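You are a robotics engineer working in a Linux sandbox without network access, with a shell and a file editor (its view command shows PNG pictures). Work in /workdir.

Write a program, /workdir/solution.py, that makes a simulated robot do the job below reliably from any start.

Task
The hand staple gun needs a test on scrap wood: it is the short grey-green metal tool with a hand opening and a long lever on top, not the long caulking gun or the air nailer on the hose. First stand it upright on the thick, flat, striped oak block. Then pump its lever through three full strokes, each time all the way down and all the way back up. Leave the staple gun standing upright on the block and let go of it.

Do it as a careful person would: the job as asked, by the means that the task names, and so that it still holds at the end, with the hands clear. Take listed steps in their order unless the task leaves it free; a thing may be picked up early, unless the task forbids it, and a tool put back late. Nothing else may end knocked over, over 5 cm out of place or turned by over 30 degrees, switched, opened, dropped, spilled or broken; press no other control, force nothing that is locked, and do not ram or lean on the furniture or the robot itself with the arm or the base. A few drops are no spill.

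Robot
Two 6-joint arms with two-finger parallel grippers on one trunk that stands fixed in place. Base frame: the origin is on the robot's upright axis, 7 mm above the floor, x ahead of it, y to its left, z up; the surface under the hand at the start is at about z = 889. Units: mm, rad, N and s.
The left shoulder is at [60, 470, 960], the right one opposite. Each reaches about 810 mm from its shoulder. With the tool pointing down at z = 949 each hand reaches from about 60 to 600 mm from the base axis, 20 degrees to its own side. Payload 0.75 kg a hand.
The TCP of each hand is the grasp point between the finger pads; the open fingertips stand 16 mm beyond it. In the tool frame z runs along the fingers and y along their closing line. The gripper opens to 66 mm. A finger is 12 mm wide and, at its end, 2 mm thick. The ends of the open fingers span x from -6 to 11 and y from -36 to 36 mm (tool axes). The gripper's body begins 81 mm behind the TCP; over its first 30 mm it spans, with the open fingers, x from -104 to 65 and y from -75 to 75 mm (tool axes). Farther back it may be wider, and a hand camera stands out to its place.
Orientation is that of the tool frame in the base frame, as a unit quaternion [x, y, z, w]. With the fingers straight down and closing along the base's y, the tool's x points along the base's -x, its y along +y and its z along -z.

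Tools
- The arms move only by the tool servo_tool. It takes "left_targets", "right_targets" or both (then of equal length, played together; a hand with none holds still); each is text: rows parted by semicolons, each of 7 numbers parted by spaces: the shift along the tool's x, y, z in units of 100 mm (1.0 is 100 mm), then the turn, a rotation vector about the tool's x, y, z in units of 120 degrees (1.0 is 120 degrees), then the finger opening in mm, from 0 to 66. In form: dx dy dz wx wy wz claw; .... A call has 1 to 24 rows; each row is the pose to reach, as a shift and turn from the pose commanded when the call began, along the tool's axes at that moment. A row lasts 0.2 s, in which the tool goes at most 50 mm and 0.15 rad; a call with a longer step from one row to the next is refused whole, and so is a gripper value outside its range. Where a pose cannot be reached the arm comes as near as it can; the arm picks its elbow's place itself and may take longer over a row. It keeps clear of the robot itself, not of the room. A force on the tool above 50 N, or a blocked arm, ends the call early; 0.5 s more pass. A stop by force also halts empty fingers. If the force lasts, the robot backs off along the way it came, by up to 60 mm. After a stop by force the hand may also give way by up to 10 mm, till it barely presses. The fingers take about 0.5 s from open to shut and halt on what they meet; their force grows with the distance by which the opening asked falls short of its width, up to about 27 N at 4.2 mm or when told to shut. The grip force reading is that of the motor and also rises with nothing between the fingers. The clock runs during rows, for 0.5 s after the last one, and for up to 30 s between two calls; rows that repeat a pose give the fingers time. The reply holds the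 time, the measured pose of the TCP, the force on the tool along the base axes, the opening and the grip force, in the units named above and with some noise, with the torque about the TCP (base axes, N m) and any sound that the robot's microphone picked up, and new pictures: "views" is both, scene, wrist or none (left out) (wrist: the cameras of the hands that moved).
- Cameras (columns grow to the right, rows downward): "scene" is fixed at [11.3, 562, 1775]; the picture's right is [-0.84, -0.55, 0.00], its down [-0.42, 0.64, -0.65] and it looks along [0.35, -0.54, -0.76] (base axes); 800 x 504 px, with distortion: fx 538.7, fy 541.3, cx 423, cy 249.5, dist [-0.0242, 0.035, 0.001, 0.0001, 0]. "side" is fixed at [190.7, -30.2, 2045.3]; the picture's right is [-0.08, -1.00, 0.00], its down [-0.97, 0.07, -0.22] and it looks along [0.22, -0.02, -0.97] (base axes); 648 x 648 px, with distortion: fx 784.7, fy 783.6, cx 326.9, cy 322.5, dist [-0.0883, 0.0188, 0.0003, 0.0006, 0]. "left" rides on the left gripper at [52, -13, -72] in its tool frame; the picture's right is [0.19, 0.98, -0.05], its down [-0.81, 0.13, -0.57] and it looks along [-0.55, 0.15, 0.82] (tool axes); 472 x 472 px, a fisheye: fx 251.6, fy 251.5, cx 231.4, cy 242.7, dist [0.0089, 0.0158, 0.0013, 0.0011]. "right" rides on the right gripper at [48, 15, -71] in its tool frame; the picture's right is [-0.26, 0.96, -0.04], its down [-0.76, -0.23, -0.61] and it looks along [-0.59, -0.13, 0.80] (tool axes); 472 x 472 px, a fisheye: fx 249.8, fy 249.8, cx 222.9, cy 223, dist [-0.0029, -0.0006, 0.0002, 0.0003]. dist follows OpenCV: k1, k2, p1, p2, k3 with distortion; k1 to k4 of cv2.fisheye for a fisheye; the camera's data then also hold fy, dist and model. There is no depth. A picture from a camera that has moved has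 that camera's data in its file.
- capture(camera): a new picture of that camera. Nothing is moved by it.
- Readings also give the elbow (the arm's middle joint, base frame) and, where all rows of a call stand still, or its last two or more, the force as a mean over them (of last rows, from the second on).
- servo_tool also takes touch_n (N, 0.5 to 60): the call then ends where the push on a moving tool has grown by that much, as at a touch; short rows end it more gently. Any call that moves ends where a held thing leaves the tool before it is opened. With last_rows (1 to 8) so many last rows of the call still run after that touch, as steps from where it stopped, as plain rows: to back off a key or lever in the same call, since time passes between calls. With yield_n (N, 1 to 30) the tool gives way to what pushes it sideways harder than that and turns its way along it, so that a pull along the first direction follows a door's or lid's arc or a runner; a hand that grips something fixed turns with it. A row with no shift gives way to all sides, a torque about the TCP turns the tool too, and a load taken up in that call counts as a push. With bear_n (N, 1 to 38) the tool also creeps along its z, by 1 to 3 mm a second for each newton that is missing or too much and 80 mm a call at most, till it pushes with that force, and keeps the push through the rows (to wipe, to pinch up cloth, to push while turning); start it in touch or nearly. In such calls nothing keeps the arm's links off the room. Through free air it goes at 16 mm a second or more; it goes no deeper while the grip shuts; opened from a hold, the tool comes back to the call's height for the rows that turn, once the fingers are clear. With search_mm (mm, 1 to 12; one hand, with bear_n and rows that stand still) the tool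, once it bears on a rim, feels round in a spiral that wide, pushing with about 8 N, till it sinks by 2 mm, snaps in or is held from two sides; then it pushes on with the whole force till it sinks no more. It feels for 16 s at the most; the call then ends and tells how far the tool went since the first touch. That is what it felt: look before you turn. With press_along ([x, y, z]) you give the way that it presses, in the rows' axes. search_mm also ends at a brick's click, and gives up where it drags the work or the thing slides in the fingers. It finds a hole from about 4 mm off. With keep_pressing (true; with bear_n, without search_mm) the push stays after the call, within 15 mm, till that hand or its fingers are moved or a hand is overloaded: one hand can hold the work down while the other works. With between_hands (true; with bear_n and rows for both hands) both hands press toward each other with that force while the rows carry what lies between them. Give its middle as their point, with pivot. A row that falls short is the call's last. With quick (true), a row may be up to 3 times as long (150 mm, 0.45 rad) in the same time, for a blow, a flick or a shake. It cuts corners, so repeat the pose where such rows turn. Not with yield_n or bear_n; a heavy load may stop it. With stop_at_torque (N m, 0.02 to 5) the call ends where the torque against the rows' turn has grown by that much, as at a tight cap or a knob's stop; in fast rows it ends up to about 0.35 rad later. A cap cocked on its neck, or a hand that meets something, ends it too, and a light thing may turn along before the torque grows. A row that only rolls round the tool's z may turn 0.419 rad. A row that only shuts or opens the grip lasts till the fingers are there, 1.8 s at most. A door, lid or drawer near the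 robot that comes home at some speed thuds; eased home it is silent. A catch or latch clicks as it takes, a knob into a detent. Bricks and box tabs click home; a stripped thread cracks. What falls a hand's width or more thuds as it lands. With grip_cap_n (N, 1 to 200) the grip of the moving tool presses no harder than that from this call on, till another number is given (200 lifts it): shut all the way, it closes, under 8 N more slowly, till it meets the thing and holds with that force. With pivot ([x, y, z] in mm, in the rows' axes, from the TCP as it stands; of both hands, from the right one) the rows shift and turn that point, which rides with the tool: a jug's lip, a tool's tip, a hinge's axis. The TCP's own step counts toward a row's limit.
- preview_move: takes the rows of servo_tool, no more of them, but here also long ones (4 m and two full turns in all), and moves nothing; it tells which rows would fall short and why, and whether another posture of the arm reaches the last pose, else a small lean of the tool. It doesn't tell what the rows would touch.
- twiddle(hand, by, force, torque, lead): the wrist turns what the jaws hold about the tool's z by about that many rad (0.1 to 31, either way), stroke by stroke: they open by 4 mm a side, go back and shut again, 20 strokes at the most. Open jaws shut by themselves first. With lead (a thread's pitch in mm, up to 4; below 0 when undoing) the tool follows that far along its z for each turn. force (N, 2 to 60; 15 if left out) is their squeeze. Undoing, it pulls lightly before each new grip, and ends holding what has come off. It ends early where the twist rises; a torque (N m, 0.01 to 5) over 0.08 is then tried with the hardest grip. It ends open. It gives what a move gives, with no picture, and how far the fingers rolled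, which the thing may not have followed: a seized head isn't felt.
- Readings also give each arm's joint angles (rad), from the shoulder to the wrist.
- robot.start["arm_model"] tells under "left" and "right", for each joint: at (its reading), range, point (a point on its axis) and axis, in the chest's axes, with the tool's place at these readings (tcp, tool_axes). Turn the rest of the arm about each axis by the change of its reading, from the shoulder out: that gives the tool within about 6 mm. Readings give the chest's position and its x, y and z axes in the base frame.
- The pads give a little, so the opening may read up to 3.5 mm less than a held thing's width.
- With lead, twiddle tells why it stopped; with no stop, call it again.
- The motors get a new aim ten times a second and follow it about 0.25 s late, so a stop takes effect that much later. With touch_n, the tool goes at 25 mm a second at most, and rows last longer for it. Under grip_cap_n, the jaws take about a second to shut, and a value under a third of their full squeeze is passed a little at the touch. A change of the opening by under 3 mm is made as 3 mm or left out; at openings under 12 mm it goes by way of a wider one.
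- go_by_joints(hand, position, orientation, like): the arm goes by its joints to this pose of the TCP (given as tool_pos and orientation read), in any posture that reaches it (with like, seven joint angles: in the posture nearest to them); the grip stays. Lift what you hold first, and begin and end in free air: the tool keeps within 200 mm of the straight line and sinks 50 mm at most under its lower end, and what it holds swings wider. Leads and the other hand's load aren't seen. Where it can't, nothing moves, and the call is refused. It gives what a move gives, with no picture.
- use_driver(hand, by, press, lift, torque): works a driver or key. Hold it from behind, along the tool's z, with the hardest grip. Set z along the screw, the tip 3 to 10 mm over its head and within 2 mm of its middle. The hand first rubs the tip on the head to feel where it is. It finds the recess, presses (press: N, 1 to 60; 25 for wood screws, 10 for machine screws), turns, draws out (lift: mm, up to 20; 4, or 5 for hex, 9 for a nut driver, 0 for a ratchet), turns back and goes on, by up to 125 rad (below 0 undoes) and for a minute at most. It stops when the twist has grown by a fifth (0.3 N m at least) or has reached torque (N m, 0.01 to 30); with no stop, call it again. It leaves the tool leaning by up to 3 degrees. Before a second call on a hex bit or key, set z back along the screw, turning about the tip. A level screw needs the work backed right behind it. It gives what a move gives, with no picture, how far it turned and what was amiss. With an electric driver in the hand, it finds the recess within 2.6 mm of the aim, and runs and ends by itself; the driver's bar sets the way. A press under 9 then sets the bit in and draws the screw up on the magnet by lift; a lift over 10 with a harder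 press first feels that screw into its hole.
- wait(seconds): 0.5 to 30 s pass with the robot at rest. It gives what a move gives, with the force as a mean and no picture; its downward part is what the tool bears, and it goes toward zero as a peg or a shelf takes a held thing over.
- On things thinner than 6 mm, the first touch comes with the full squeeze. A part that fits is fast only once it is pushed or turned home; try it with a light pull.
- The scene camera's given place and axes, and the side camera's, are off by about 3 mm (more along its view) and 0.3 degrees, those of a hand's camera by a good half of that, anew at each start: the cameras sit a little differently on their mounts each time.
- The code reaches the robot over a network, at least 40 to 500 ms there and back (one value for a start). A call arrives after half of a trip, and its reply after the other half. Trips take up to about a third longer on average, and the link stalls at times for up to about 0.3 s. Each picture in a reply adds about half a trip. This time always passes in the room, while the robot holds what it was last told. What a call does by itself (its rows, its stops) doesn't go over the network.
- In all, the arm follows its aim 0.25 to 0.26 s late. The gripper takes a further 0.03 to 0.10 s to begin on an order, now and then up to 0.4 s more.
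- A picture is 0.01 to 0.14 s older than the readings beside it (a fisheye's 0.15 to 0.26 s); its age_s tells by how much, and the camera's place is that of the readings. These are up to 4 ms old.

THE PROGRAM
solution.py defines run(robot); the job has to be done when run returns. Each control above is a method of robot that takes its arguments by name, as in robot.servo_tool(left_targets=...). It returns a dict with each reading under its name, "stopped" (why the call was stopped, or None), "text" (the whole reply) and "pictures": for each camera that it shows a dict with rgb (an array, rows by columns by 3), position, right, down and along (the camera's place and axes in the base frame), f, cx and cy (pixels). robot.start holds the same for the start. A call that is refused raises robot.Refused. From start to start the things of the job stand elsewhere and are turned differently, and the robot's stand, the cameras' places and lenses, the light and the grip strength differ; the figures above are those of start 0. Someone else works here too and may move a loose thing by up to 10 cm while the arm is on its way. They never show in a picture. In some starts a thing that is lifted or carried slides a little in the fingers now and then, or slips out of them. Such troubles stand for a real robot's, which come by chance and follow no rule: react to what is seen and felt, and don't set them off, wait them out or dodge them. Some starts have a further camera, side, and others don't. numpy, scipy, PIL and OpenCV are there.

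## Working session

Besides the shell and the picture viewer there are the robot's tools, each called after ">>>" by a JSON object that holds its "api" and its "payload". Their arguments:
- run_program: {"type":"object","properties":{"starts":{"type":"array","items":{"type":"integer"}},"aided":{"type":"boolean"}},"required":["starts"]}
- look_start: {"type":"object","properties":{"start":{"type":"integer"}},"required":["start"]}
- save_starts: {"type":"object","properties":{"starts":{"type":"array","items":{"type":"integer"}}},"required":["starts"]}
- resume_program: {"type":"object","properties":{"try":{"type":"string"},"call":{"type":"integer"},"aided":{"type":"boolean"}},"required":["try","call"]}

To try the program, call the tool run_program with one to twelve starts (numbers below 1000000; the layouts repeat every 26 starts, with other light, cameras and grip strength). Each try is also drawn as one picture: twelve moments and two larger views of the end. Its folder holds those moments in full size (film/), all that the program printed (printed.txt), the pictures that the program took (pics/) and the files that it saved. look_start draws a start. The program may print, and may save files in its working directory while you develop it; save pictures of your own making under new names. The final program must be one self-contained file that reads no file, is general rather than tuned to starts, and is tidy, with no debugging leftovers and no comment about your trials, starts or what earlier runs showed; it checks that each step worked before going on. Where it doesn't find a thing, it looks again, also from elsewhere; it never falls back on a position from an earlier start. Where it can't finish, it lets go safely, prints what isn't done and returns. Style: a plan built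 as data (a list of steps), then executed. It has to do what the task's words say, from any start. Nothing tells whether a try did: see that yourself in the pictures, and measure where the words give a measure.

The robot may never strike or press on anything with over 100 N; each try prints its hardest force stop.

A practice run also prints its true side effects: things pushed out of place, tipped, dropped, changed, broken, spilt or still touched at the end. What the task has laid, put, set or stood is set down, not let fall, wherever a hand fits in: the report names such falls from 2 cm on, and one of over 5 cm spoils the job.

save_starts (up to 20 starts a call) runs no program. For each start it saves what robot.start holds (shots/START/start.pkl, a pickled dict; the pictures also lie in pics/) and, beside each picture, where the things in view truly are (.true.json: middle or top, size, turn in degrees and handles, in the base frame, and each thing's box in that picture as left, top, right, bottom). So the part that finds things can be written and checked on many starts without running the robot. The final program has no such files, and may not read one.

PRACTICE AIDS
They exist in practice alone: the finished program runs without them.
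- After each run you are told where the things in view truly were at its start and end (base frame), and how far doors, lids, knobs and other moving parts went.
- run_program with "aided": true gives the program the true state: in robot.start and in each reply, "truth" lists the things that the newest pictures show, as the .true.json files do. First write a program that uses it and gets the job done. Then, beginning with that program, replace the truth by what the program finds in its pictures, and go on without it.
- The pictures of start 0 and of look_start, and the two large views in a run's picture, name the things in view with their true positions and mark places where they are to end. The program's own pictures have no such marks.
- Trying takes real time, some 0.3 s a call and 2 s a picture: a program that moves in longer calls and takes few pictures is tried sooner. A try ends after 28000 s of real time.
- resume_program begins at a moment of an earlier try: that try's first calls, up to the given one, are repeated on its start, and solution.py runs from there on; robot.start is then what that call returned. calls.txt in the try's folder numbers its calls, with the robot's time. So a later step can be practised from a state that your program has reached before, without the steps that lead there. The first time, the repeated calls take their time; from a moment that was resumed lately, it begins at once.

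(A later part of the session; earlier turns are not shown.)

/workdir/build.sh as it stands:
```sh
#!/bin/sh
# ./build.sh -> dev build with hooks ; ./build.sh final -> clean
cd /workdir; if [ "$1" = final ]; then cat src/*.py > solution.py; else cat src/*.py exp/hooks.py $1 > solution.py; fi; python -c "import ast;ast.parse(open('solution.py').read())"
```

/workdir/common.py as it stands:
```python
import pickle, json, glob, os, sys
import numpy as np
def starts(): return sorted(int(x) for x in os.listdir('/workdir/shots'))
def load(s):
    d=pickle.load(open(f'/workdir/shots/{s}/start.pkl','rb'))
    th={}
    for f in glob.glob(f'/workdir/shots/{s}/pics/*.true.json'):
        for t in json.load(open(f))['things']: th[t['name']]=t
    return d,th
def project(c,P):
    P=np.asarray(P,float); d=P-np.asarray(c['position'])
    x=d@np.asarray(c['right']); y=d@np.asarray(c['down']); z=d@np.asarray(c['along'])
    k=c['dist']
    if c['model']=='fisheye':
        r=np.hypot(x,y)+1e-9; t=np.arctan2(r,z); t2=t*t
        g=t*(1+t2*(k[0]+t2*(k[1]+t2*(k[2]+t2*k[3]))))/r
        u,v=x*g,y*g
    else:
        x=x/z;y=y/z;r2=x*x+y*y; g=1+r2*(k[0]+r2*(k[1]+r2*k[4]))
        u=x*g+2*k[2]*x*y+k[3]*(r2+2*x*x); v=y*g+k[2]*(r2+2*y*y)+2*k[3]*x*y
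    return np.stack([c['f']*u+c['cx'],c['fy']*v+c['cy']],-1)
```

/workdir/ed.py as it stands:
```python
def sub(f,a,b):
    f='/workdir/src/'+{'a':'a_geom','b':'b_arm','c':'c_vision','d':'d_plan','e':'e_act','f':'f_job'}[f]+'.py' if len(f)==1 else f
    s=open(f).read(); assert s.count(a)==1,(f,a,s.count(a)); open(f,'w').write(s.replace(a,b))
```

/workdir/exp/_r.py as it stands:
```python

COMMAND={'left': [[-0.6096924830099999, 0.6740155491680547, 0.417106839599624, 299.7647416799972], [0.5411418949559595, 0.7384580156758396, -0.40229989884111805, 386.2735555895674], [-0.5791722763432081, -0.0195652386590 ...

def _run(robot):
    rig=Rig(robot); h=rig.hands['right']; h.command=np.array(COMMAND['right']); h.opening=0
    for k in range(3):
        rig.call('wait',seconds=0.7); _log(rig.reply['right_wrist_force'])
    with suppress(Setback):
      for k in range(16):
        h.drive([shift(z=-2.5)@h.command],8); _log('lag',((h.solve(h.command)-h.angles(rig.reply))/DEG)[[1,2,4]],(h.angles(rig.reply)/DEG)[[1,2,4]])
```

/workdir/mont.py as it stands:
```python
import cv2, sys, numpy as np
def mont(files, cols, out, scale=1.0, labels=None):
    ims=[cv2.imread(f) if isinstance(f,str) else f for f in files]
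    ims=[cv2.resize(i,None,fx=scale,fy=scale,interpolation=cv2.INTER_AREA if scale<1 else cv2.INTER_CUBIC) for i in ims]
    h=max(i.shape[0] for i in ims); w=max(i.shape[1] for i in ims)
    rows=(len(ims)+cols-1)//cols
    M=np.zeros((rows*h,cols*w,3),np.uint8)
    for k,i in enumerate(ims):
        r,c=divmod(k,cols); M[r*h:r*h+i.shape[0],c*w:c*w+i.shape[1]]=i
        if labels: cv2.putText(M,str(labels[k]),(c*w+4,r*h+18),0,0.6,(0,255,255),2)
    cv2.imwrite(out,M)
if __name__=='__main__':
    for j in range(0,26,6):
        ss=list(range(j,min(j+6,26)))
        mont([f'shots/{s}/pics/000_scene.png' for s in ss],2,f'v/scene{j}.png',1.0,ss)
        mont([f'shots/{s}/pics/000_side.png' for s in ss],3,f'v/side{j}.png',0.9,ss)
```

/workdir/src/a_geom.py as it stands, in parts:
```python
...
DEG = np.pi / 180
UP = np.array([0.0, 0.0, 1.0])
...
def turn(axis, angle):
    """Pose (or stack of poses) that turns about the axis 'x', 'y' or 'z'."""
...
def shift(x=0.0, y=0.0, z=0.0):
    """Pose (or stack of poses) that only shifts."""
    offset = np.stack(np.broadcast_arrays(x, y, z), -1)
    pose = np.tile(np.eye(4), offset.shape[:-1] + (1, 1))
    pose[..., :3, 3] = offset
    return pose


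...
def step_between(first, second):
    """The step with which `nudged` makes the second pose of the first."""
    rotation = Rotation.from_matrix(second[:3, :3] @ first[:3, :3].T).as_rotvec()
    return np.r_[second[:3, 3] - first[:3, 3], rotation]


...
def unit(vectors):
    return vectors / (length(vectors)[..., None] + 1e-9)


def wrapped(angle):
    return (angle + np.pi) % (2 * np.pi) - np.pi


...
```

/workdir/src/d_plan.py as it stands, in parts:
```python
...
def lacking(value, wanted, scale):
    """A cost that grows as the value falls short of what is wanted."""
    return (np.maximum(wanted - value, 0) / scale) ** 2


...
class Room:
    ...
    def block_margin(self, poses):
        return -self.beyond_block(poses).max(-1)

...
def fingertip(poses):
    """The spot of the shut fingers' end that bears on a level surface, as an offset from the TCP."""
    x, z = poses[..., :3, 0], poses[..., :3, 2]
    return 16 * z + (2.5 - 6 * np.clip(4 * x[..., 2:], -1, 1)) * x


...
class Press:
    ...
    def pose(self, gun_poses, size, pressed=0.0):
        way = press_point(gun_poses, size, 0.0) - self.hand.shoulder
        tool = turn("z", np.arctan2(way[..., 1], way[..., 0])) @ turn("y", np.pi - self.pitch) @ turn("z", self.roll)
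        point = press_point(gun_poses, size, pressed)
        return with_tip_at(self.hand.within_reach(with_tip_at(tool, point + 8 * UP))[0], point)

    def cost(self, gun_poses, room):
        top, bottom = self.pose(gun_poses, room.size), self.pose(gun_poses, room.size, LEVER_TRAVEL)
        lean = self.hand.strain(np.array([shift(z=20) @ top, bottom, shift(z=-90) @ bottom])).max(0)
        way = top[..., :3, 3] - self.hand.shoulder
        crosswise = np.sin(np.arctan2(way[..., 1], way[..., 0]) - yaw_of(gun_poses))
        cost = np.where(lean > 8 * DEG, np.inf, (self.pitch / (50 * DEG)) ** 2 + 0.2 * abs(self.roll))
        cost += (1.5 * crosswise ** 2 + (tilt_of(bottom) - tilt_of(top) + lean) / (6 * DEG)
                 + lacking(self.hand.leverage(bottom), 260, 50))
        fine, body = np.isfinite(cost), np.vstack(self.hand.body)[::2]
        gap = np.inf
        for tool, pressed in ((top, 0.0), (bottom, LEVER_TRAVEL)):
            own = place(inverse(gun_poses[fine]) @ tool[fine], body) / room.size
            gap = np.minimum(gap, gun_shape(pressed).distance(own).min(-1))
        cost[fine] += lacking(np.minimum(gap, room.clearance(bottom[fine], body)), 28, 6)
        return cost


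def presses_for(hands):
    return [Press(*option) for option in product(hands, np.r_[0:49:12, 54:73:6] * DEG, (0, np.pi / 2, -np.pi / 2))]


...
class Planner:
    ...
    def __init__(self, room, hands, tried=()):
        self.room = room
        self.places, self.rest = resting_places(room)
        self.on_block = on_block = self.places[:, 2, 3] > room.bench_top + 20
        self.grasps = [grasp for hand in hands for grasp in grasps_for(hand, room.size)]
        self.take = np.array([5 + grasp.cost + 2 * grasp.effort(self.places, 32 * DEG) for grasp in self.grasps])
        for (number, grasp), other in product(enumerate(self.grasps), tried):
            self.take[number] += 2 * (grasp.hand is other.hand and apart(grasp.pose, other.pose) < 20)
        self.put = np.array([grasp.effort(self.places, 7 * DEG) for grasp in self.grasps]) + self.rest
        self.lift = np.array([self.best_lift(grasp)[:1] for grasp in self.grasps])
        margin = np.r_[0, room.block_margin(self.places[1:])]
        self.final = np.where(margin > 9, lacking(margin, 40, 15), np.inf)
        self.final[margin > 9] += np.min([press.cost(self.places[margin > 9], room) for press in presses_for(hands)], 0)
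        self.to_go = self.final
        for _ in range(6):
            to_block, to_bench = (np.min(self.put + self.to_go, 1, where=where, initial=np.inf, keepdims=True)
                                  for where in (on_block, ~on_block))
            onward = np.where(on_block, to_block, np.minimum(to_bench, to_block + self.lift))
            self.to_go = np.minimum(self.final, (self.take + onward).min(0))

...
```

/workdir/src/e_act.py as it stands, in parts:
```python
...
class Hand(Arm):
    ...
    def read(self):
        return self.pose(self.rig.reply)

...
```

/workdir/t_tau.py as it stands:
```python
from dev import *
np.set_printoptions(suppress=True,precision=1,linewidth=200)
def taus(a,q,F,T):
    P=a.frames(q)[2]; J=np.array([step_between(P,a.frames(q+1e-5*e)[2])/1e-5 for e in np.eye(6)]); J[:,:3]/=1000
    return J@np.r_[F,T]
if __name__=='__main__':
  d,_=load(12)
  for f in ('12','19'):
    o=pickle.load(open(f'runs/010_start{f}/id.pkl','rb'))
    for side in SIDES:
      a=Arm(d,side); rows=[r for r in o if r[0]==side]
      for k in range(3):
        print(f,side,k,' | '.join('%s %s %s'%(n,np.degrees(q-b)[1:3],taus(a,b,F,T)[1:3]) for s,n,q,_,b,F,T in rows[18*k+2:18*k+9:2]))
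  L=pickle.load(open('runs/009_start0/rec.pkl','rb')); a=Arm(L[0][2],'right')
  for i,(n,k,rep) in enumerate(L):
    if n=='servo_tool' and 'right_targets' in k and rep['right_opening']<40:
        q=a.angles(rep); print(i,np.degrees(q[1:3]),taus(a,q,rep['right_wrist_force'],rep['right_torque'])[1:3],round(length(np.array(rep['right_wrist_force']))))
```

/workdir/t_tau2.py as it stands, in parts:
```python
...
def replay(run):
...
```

```bash
cd /workdir && cat > t_creep2.py <<'E'
from dev import *
import re
for pat in sys.argv[1:]:
  for d in sorted(glob.glob('runs/'+pat)):
    log=open(d+'/log.txt').read().split('\n'); L=pickle.load(open(d+'/rec.pkl','rb'))
    i=[k for k,l in enumerate(log) if 'STEP press_down' in l]
    def T(k):
        for l in log[k::-1]:
            m=re.search(r'\| T \[([^]]*)\] y([-0-9.]+) t([0-9.]+)',l)
            if m: return np.array(m[1].split(),float),float(m[2]),float(m[3])
    def S(k):
        for l in log[k::-1]:
            m=re.search(r'skew \[([^]]*)\]',l)
            if m: return np.array(m[1].split(),float)
    ups=[k for k,l in enumerate(log) if 'STEP let_up' in l]; end=[k for k,l in enumerate(log) if 'STEP finish' in l]
    if not end or len(i)!=3 or len(ups)!=3: continue
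    p0,y0,_=T(i[0]); side=[l.split()[2] for l in log[i[0]:] if ' mv ' in l][0]; sh=np.array([60,470*(1 if side=='l' else -1)])
    w=p0[:2]-sh; a=np.arctan2(w[1],w[0]); rel=wrapped(a-y0*DEG)/DEG; R=turn('z',a)[:3,:3]
    rep=L[int(log[i[0]+1].split()[0])][2]; M=Rotation.from_quat(rep[{'l':'left','r':'right'}[side]+'_orientation']).as_matrix()
    ds=np.mean([S(u)-S(k) for k,u in zip(i,ups)],0)
    print(d[5:],'rel %4d'%rel,'pitch %2d'%(np.arccos(-M[2,2])/DEG),'roll %d'%(abs(M[:,1]@R[:,1])<0.5),'dskew',ds[:3]@R,ds[3:]@R,'creep',((T(end[0])[0]-p0)@R)[:2].round(),'tilt',max(T(k)[2] for k in range(i[0],end[0])))
E
python t_creep2.py '028*' '027*' '026*' '024*' | sed -E 's/ +/ /g'
```

```text
028_start598 rel 130 pitch 23 roll 0 dskew [-4.1 1.58 3.13] [ 0.22 -0.7 -0.4 ] creep [ 4. 20.] tilt 2.0
028_start599 rel 164 pitch 34 roll 0 dskew [-0.37 0.38 0.5 ] [-0.2 -0.16 -0.87] creep [6. 6.] tilt 1.0
028_start600 rel -35 pitch 24 roll 0 dskew [-1.21 2.5 0.87] [-0.02 0.12 0.73] creep [-2. 1.] tilt 2.0
028_start601 rel -44 pitch 10 roll 0 dskew [1.23 0.05 2.73] [-0.33 0.61 -0.3 ] creep [11. 5.] tilt 2.0
028_start602 rel 140 pitch 35 roll 0 dskew [-0.2 1.86 2.03] [ 0.23 0.41 -0.27] creep [26. 6.] tilt 2.0
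028_start603 rel -26 pitch 4 roll 0 dskew [-0.03 1.92 1.97] [-0.24 0.43 0.8 ] creep [10. 1.] tilt 0.0
028_start604 rel -69 pitch 25 roll 0 dskew [-0.89 2.22 0.27] [-0.4 -0.35 0.4 ] creep [ 7. 10.] tilt 1.0
028_start605 rel 158 pitch 36 roll 0 dskew [-1.23 -0.29 -0.83] [ 0.28 -0.45 0.67] creep [11. -1.] tilt 1.0
028_start606 rel -7 pitch 1 roll 0 dskew [0.6 0.11 1.13] [0.11 0.62 0.13] creep [-1. 1.] tilt 0.0
028_start608 rel 165 pitch 21 roll 0 dskew [-1.2 0.6 -0.1] [ 0.07 -0.39 -0.6 ] creep [12. 6.] tilt 1.0
028_start609 rel -66 pitch 37 roll 0 dskew [-3.68 -0.9 -1.1 ] [-0.7 -1.93 -0.97] creep [-1. -1.] tilt 2.0
028_start610 rel -72 pitch 37 roll 0 dskew [-1.74 3.2 -1.87] [-1.03 -1.4 0.87] creep [2. 4.] tilt 2.0
027_start345 rel 149 pitch 48 roll 0 dskew [-3.42 1.83 1.77] [-0.24 -0.24 0.5 ] creep [5. 5.] tilt 1.0
027_start360 rel -110 pitch 23 roll 0 dskew [ 0.36 1.23 -0.1 ] [0.12 0.17 0.73] creep [ 8. -5.] tilt 1.0
027_start451 rel -21 pitch 52 roll 0 dskew [-1.15 -1.22 0.07] [ 0.28 0.2 -1.17] creep [1. 0.] tilt 0.0
027_start477 rel -20 pitch 52 roll 0 dskew [-1.02 -0.8 -0.13] [ 0.06 0.05 -1.07] creep [0. 1.] tilt 0.0
027_start503 rel 0 pitch 52 roll 0 dskew [-3.21 0.43 -0.33] [-0.21 -0.42 -1.1 ] creep [0. 0.] tilt 0.0
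026_start319 rel 21 pitch 13 roll 0 dskew [-1.29 0.17 -0.97] [-0.46 0.03 0.43] creep [-1. 2.] tilt 0.0
026_start328 rel -5 pitch 25 roll 0 dskew [-0.19 0.17 1.13] [ 0.22 0.24 -0.2 ] creep [6. 2.] tilt 0.0
026_start354 rel -2 pitch 25 roll 0 dskew [-1.77 0.16 0.97] [ 0.18 0.01 -0.17] creep [4. 2.] tilt 0.0
026_start399 rel -19 pitch 52 roll 0 dskew [-1.35 -1.04 -0.1 ] [ 0.16 0.03 -1.23] creep [0. 0.] tilt 0.0
026_start425 rel -7 pitch 52 roll 0 dskew [-0.93 -0.61 -0.97] [-0.24 -0.37 -1. ] creep [0. 0.] tilt 0.0
024_start260 rel 169 pitch 24 roll 0 dskew [-1.87 2.05 1.9 ] [-0.05 -0.01 0.2 ] creep [31. 6.] tilt 0.0
024_start264 rel 141 pitch 35 roll 0 dskew [-1.41 2.24 0.1 ] [ 0.29 0.24 -0.73] creep [27. 15.] tilt 1.0
024_start267 rel 159 pitch 37 roll 0 dskew [-1.11 -0.95 -1. ] [ 0.53 -0.3 0.57] creep [28. 4.] tilt 0.0
024_start273 rel -51 pitch 35 roll 0 dskew [ 0.05 1.3 -0.13] [-0.17 -0.42 -0.3 ] creep [-10. -7.] tilt 2.0
024_start276 rel -1 pitch 25 roll 0 dskew [-0.93 0.71 0.27] [ 0.05 0.05 -0.17] creep [8. 1.] tilt 0.0
024_start281 rel -55 pitch 36 roll 0 dskew [-4.3 4.62 -1.77] [-1.27 -3.53 0.43] creep [1. 0.] tilt 4.0
024_start282 rel -69 pitch 11 roll 0 dskew [-0.32 2.84 0.37] [-0.7 -0.21 0.8 ] creep [2. 3.] tilt 2.0
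```

```bash
cd /workdir && cat mkres.py; sed -n 1,40p t_tau2.py
```

```text
# python mkres.py RUN CALL exp/file.py -> solution.py with COMMAND dict for resume
from t_tau2 import *
run_,call,f=sys.argv[1],int(sys.argv[2]),sys.argv[3]; CC={}
for i,a,C,rep in replay(run_):
    if i<=call: CC[a.side]=C.tolist()
open('exp/_r.py','w').write('\nCOMMAND=%r\n'%CC+open(f).read()); os.system('./build.sh exp/_r.py')
from t_tau import *
def replay(run):
    L=pickle.load(open(f'runs/{run}/rec.pkl','rb')); A={s:Arm(L[0][2],s) for s in SIDES}
    C={s:shift(*A[s].pose(L[0][2])[:3,3]+2*UP)@turn('y',np.pi) for s in SIDES}
    for i,(n,k,rep) in enumerate(L):
        if n=='go_by_joints':
            D=shift(*k['position']); D[:3,:3]=Rotation.from_quat(k['orientation']).as_matrix(); C[k['hand']]=D
        for s in SIDES:
            if s+'_targets' in k:
                r=np.array(k[s+'_targets'].split(';')[-1].split(),float); D=shift(*r[:3]*100); D[:3,:3]=Rotation.from_rotvec(r[3:6]*120*DEG).as_matrix()
                C[s]=A[s].pose(rep) if rep['stopped'] else C[s]@D
                yield i,A[s],C[s],rep
if __name__=='__main__':
  for run,lo,hi in (('011_start1',33,42),('011_start5',22,27),('011_start10',23,28),('011_start19',22,34)):
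    print(run)
    for i,a,C,rep in replay(run):
        if lo<=i<=hi:
            q=a.angles(rep); print(i,(q/DEG)[[1,2,4]],'lag',((a.solve(C)-q)/DEG)[[1,2,4]],'tau',taus(a,q,rep[a.side+'_wrist_force'],rep[a.side+'_torque'])[[1,2,4]],'r%d'%length((C[:3,3]-a.shoulder)[:2]),'STOP' if rep['stopped'] else '')
```

```bash
cd /workdir && cat > t_lead.py <<'E'
from t_tau2 import *
import re
for pat in sys.argv[1:]:
  for d in sorted(glob.glob('runs/'+pat)):
    log=open(d+'/log.txt').read().split('\n'); R={i:(a,C,rep) for i,a,C,rep in replay(d[5:])}; out=[]
    for k,l in enumerate(log):
        if 'STEP bear_down' not in l: continue
        mv=[]
        for x in log[k+1:]:
            if ' mv ' not in x: break
            mv.append((int(x.split()[0]),' e' in x.split('|')[0]))
        p1=[i for i,e in mv if e]; p2=[i for i,e in mv if not e]
        if not p1 or not p2: continue
        def lead(i):
            a,C,rep=R[i]; P=a.pose(rep); o=unit((P[:3,3]-a.shoulder)*[1,1,0]); M=np.array([o,np.cross(UP,o),UP]); return M@(C-P)[:3,3],M,P
        l1,M,P1=lead(p1[-1]); l2,_,P2=lead(p2[-1]); l0=lead(p1[0])[0]
        out.append(np.r_[l0,l1,l2,M@(P2[:3,3]+fingertip(P2)-P1[:3,3]-fingertip(P1)),(M@step_between(P1,P2)[3:])[1]/DEG])
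    o=np.mean(out,0).round(1); print(d[5:],o[:3],o[3:6],o[6:9],'moved',o[9:12],o[12])
E
python t_lead.py '028*' '024_start26*' '027_start4*' | sed -E 's/ +/ /g'
```

```text
028_start598 [-4.3 1.5 10.3] [ 2.3 7.8 -36.1] [ -0.6 7.1 -40. ] moved [ 3.2 0.6 -4.5] -1.0
028_start599 [-6.3 1.8 27.8] [ -1. -0. -37.9] [ -3.6 -0.3 -43.7] moved [ 2.9 0.3 -6. ] -0.9
028_start600 [-1.3 0.8 1.3] [-12.3 0.5 -44. ] [-13.4 1.3 -49.4] moved [ 1.2 -0.8 -5.1] -0.4
028_start601 [-0.4 2.3 -2.2] [-10. 3.2 -32.5] [-11.2 3.6 -36.9] moved [ 1.2 -0.5 -5.2] -0.6
028_start602 [ 0.3 -1.6 2.9] [ -7. -0.3 -46.9] [-11.6 0. -65.2] moved [ 5.2 -0.4 -8.1] -1.9
028_start603 [-0.5 0.9 -2. ] [ -8.8 2.1 -27.2] [ -9. 2.5 -28.6] moved [ 0.2 -0.5 -4.1] -0.2
028_start604 [-5. 2.8 13.2] [ -2.5 -1.4 -22.1] [ -2.7 -1.2 -32.9] moved [ 0.6 -0.2 -6.7] -1.3
028_start605 [-7.7 -1.1 13.9] [ 2.1 0.4 -29.9] [ 1.2 0.5 -33.3] moved [ 1.2 -0.1 -2.9] -0.9
028_start606 [-0.3 -0.3 3. ] [ -6.9 -1.6 -24.8] [ -7.2 -1.7 -30.1] moved [ 0.3 0. -6.2] -0.4
028_start608 [-5.9 1.6 13.7] [ 2. 5. -28.8] [ 0.6 4.8 -34.6] moved [ 1.7 0.2 -2.4] -1.0
028_start609 [-2.7 0.8 10.9] [ -5.4 -8.2 -48.1] [ -8.6 -7.8 -63. ] moved [ 3.8 -0.5 -6. ] -1.7
028_start610 [-3.9 2.8 14.2] [ -3. 23.2 -36.4] [ -5.8 23.7 -46.5] moved [ 3.2 -0.6 -2.3] -1.3
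024_start260 [-5.6 0.9 14.7] [ 0.4 3. -38.2] [ -2.8 2.9 -40.9] moved [ 3.5 0. -6.3] -0.9
024_start264 [-0.2 2.8 1. ] [ -8.5 11. -51.9] [-12.6 9.6 -67.3] moved [ 4.6 1.5 -4.4] -1.5
024_start267 [-8.4 -0.7 16.4] [ 1.7 1.6 -28.3] [ 1.3 1.7 -32.5] moved [ 0.7 -0.1 -7.1] -0.9
numpy/_core/fromnumeric.py:3860: RuntimeWarning: Mean of empty slice.
  return _methods._mean(a, axis=axis, dtype=dtype,
numpy/_core/_methods.py:144: RuntimeWarning: invalid value encountered in scalar divide
  ret = ret.dtype.type(ret / rcount)
Traceback (most recent call last):
  File "/workdir/t_lead.py", line 18, in <module>
    o=np.mean(out,0).round(1); print(d[5:],o[:3],o[3:6],o[6:9],'moved',o[9:12],o[12])
                                           ~^^^^
IndexError: invalid index to scalar variable.
```

```bash
cd /workdir && python - <<'E'
from ed import *
sub('d',"""    def cost(self, gun_poses, room):
        top,""","""    def creep_cost(self, gun_poses, room):
        \"\"\"Under the strokes the gun creeps away from the shoulder, and it needs room for that.\"\"\"
        outward = unit((gun_poses[:, :3, 3] - self.hand.shoulder)[:, :2])
        return lacking(room.block_margin(shift(*20 * outward.T) @ gun_poses), 18, 10)

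    def cost(self, gun_poses, room):
        top,""")
sub('d',"""        self.final = np.where(margin > 9, lacking(margin, 40, 15), np.inf)
        self.final[margin > 9] += np.min([press.cost(self.places[margin > 9], room) for press in presses_for(hands)], 0)
""","""        self.final = np.where(margin > 9, lacking(margin, 40, 15) + lacking(margin, 18, 6), np.inf)
        goals = self.places[margin > 9]
        self.final[margin > 9] += np.min([press.cost(goals, room) + press.creep_cost(goals, room)
                                          for press in presses_for(hands)], 0)
""")
E
cat t_plan.py | head -40; time python t_plan.py 2>&1 | cut -c1-200
```

```text
from dev import *
def getroom(s):
    d,th=load(s); w=pickle.load(open(f'v/w{s}.pkl','rb')); z=w['size']
    return Room(Thing(gun_shape(),'steel',w['gun'],z),Thing(BLOCK,'wood',w['block'],z),[Thing(BOARD if b else CRADLE,'wood',p,z) for b,p in w['cl']],w['brink']),[Arm(d,h) for h in SIDES]
def gname(g): return '%s%s x%d p%d%s'%(g.hand.side[0].upper(),'',g.pose[0,3],round(np.arcsin(g.pose[0,2])/DEG),'f' if g.pose[1,1]<0 else '')
def one(s):
    room,hands=getroom(s%100)
    if s>=100:
        r=np.random.default_rng(s)
        while True:
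            g=room.gun.moved([*r.uniform(-70,70,2),0,0,0,r.uniform(-3.14,3.14)])
            if room.block_gap(g.pose)>15 and room.clearance(g.pose,GUN_HULL*room.size)>15 and place(inverse(room.brink),g.to_room(FOOTPRINT))[:,0].min()>0: break
        room=replace(room,gun=g)
    t0=time.time(); im=np.full((300,470,3),255,np.uint8)
    px=lambda p:np.stack([(450-p[...,1])*.45,(950-p[...,0])*.45],-1).astype(np.int32)
    for t in [room.block,*room.clutter]:
        for u,v in px(t.to_room(t.shape.points)): cv2.circle(im,(int(u),int(v)),1,(0,0,200) if t.shape is BOARD else (60,130,180),-1)
    cv2.polylines(im,[px(place(room.brink,[[0,-500,0],[0,800,0]]))],0,(200,200,0))
    def dg(P,c,w=1):
        cv2.polylines(im,[px(place(P,FOOTPRINT[[0,1,-1,-2]]*room.size))],1,c,w)
        if w>1: cv2.circle(im,tuple(int(k) for k in px(place(P,[70,0,0]))),5,c,-1)
    o=f'{s}:'; here=room.gun.pose
    try:
        mv=Planner(room,hands).moves(); o+=f' {time.time()-t0:.0f}s'
        for g,S in mv:
            o+=f' | {gname(g)} d{g.hand.leverage(S[0]@g.pose):.0f} ln{g.hand.within_reach(S[0]@g.pose)[1]/DEG:.0f} cr{crowding(room,g,S[0]):.1f}'
            for A,B in zip(S,S[1:]):
                if apart(A,B)<1: continue
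                hop=B[2,3]>A[2,3]+20; c,R=(lift_route if hop else slide_route)(room,g,A,B); R=R@inverse(g.pose)
                o+=f' {"H" if hop else "s"}{apart(A,B):.0f}/c{c:.1f}/t{tilt_of(R).max()/DEG:.0f}'
                for Q in R[::2]: dg(Q,(160,160,255) if hop else (255,200,200) if g.hand.side=='left' else (180,230,180))
            here=S[-1]
        for g,S in mv: dg(S[-1],(255,0,0) if g.hand.side=='left' else (0,140,0),2)
        p=best_press(replace(room,gun=replace(room.gun,pose=here)),hands)
        o+=f' | m{room.block_margin(here):.0f} press {p.hand.side[0]} {p.pitch/DEG:.0f} {p.roll/DEG:.0f} c{p.cost(here[None],room)[0]:.1f}'
    except Setback as e: o+=' FAIL'
    dg(room.gun.pose,(0,0,0),2)
    return o,im
if __name__=='__main__':
    from multiprocessing import Pool
0: 7s | R x66 p-48 d178 ln0 cr0.0 s127/c0.4/t0 | R x11 p-40 d211 ln0 cr0.0 H236/c0.8/t0 s138/c0.5/t0 | m38 press r 24 0 c0.3
1: 6s | L x-75 p32 d252 ln0 cr0.0 s107/c0.4/t0 | R x10 p-48 d197 ln0 cr0.0 H236/c0.8/t0 s98/c0.3/t0 | m36 press r 36 0 c1.7
2: 5s | L x10 p-32f d225 ln0 cr0.0 s189/c0.8/t0 H244/c0.9/t0 | m41 press r 12 0 c0.8
3: 7s | L x18 p-48 d153 ln0 cr0.0 s171/c0.5/t0 H239/c0.8/t0 | R x14 p8 d186 ln0 cr0.0 s108/c0.4/t0 | m39 press r 12 0 c0.1
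4: 5s | L x-71 p16 d202 ln0 cr0.0 s161/c1.9/t5 | R x10 p-32f d198 ln0 cr0.0 H232/c1.3/t0 s65/c0.2/t0 | m39 press r 36 0 c1.2
5: 6s | L x13 p0f d222 ln0 cr0.0 s190/c0.6/t0 | R x11 p-16 d192 ln0 cr0.0 s88/c0.3/t0 H238/c0.9/t0 | m34 press r 0 0 c0.4
6: 6s | L x18 p-48f d280 ln0 cr0.0 s182/c0.6/t0 H177/c0.7/t0 | m24 press r 24 0 c1.9
7: 6s | L x-31 p56 d162 ln0 cr0.0 s181/c0.7/t0 | R x10 p-48 d183 ln0 cr0.0 s40/c0.2/t0 H219/c0.8/t0 s95/c0.3/t0 | m44 press r 36 0 c0.9
8: 6s | L x8 p-56 d257 ln0 cr0.0 s126/c1.1/t0 H235/c0.8/t0 | R x13 p0 d180 ln0 cr0.0 s115/c0.4/t0 | m42 press r 0 0 c0.0
9: 5s | L x-76 p64 d230 ln0 cr0.0 s238/c1.8/t0 | R x-76 p67f d103 ln16 cr0.3 s59/c3.0/t9 | R x-32 p64 d171 ln0 cr0.2 H160/c2.4/t0 s28/c0.1/t0 | m18 press r 54 0 c2.1
10: 6s | L x17 p16 d199 ln0 cr0.0 s116/c0.5/t0 | R x21 p-48 d180 ln0 cr0.0 s60/c0.2/t0 H248/c0.9/t0 s123/c0.4/t0 | m39 press r 24 0 c0.5
11: 6s | L x60 p-18 d150 ln6 cr0.4 s38/c1.0/t6 | L x8 p-56 d198 ln0 cr0.0 H307/c1.0/t0 | m31 press r 36 0 c1.9
12: 7s | L x10 p-48 d209 ln0 cr0.0 s169/c0.5/t0 H237/c0.8/t0 | R x15 p8 d182 ln0 cr0.0 s142/c0.5/t0 | m37 press r 12 0 c0.3
13: 8s | L x19 p-56f d300 ln0 cr0.0 s270/c0.8/t0 H229/c0.8/t0 | m37 press r 54 0 c2.9
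14: 6s | L x11 p-24 d174 ln0 cr0.0 s217/c1.0/t0 H179/c0.7/t0 | m24 press r 24 0 c1.4
15: 6s | R x12 p-32f d205 ln0 cr0.0 s237/c0.7/t0 H208/c0.8/t0 s61/c0.2/t0 | m38 press r 24 0 c0.5
16: 6s | R x-77 p32 d182 ln0 cr0.0 s201/c0.6/t0 | R x16 p16 d190 ln0 cr1.2 H170/c1.4/t5 s21/c0.1/t0 | m43 press r 24 0 c0.2
17: 5s | L x-3 p40f d285 ln0 cr0.0 H289/c1.0/t0 | m31 press l 36 0 c0.8
18: 7s | L x11 p-40f d229 ln0 cr0.0 s212/c0.6/t0 | R x10 p-48 d183 ln0 cr0.0 s56/c0.2/t0 H189/c0.7/t0 s114/c0.4/t0 | m37 press r 24 0 c0.5
19: 6s | L x-72 p8 d207 ln0 cr0.0 s158/c0.7/t0 | R x11 p-24f d190 ln0 cr0.0 s158/c0.5/t0 H248/c0.9/t0 | m42 press r 0 0 c0.2
20: 7s | L x19 p-72 d260 ln0 cr0.3 s96/c0.3/t0 H303/c1.0/t0 | m26 press r 36 0 c1.9
21: 5s | L x13 p0 d229 ln0 cr0.0 s100/c0.3/t0 | L x8 p-56 d185 ln0 cr0.0 H213/c0.8/t0 s49/c0.2/t0 | m34 press r 36 0 c1.9
22: 11s | L x10 p-54 d112 ln23 cr2.5 s82/c4.7/t14 | L x11 p-40f d192 ln0 cr0.0 s205/c0.6/t0 | R x11 p-40 d180 ln0 cr0.0 s49/c0.2/t0 H142/c0.6/t0 s92/c0.3/t0 | m38 press r 24 0 c1.6
23: 8s | L x66 p-26f d144 ln7 cr0.5 s317/c1.8/t7 | R x10 p-40f d183 ln0 cr0.0 s19/c0.1/t0 H144/c0.6/t0 s146/c0.5/t0 | m37 press r 36 0 c1.1
24: 6s | L x20 p-56 d217 ln0 cr0.0 s174/c0.5/t0 H196/c0.7/t0 | m27 press r 24 0 c1.7
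25: 6s | L x13 p-8 d183 ln0 cr0.0 s86/c0.3/t0 | R x10 p-48 d185 ln0 cr0.0 s115/c0.4/t0 H150/c0.6/t0 s110/c0.4/t0 | m42 press r 36 0 c0.9
real	1m27.168s
user	2m50.319s
sys	0m0.766s
```

```bash
cd /workdir; ./build.sh final && wc solution.py && tail -5 solution.py
```

```text
 1699  9572 81451 solution.py
    with suppress(Setback):
        job.get_clear()
    placed = job.room and job.room.gun_is_placed()
    print(f"Not done: {reason}. The staple gun was {'last' if placed else 'not'} seen standing on the block; "
          f"{job.strokes} of {STROKES} strokes were made.")
```

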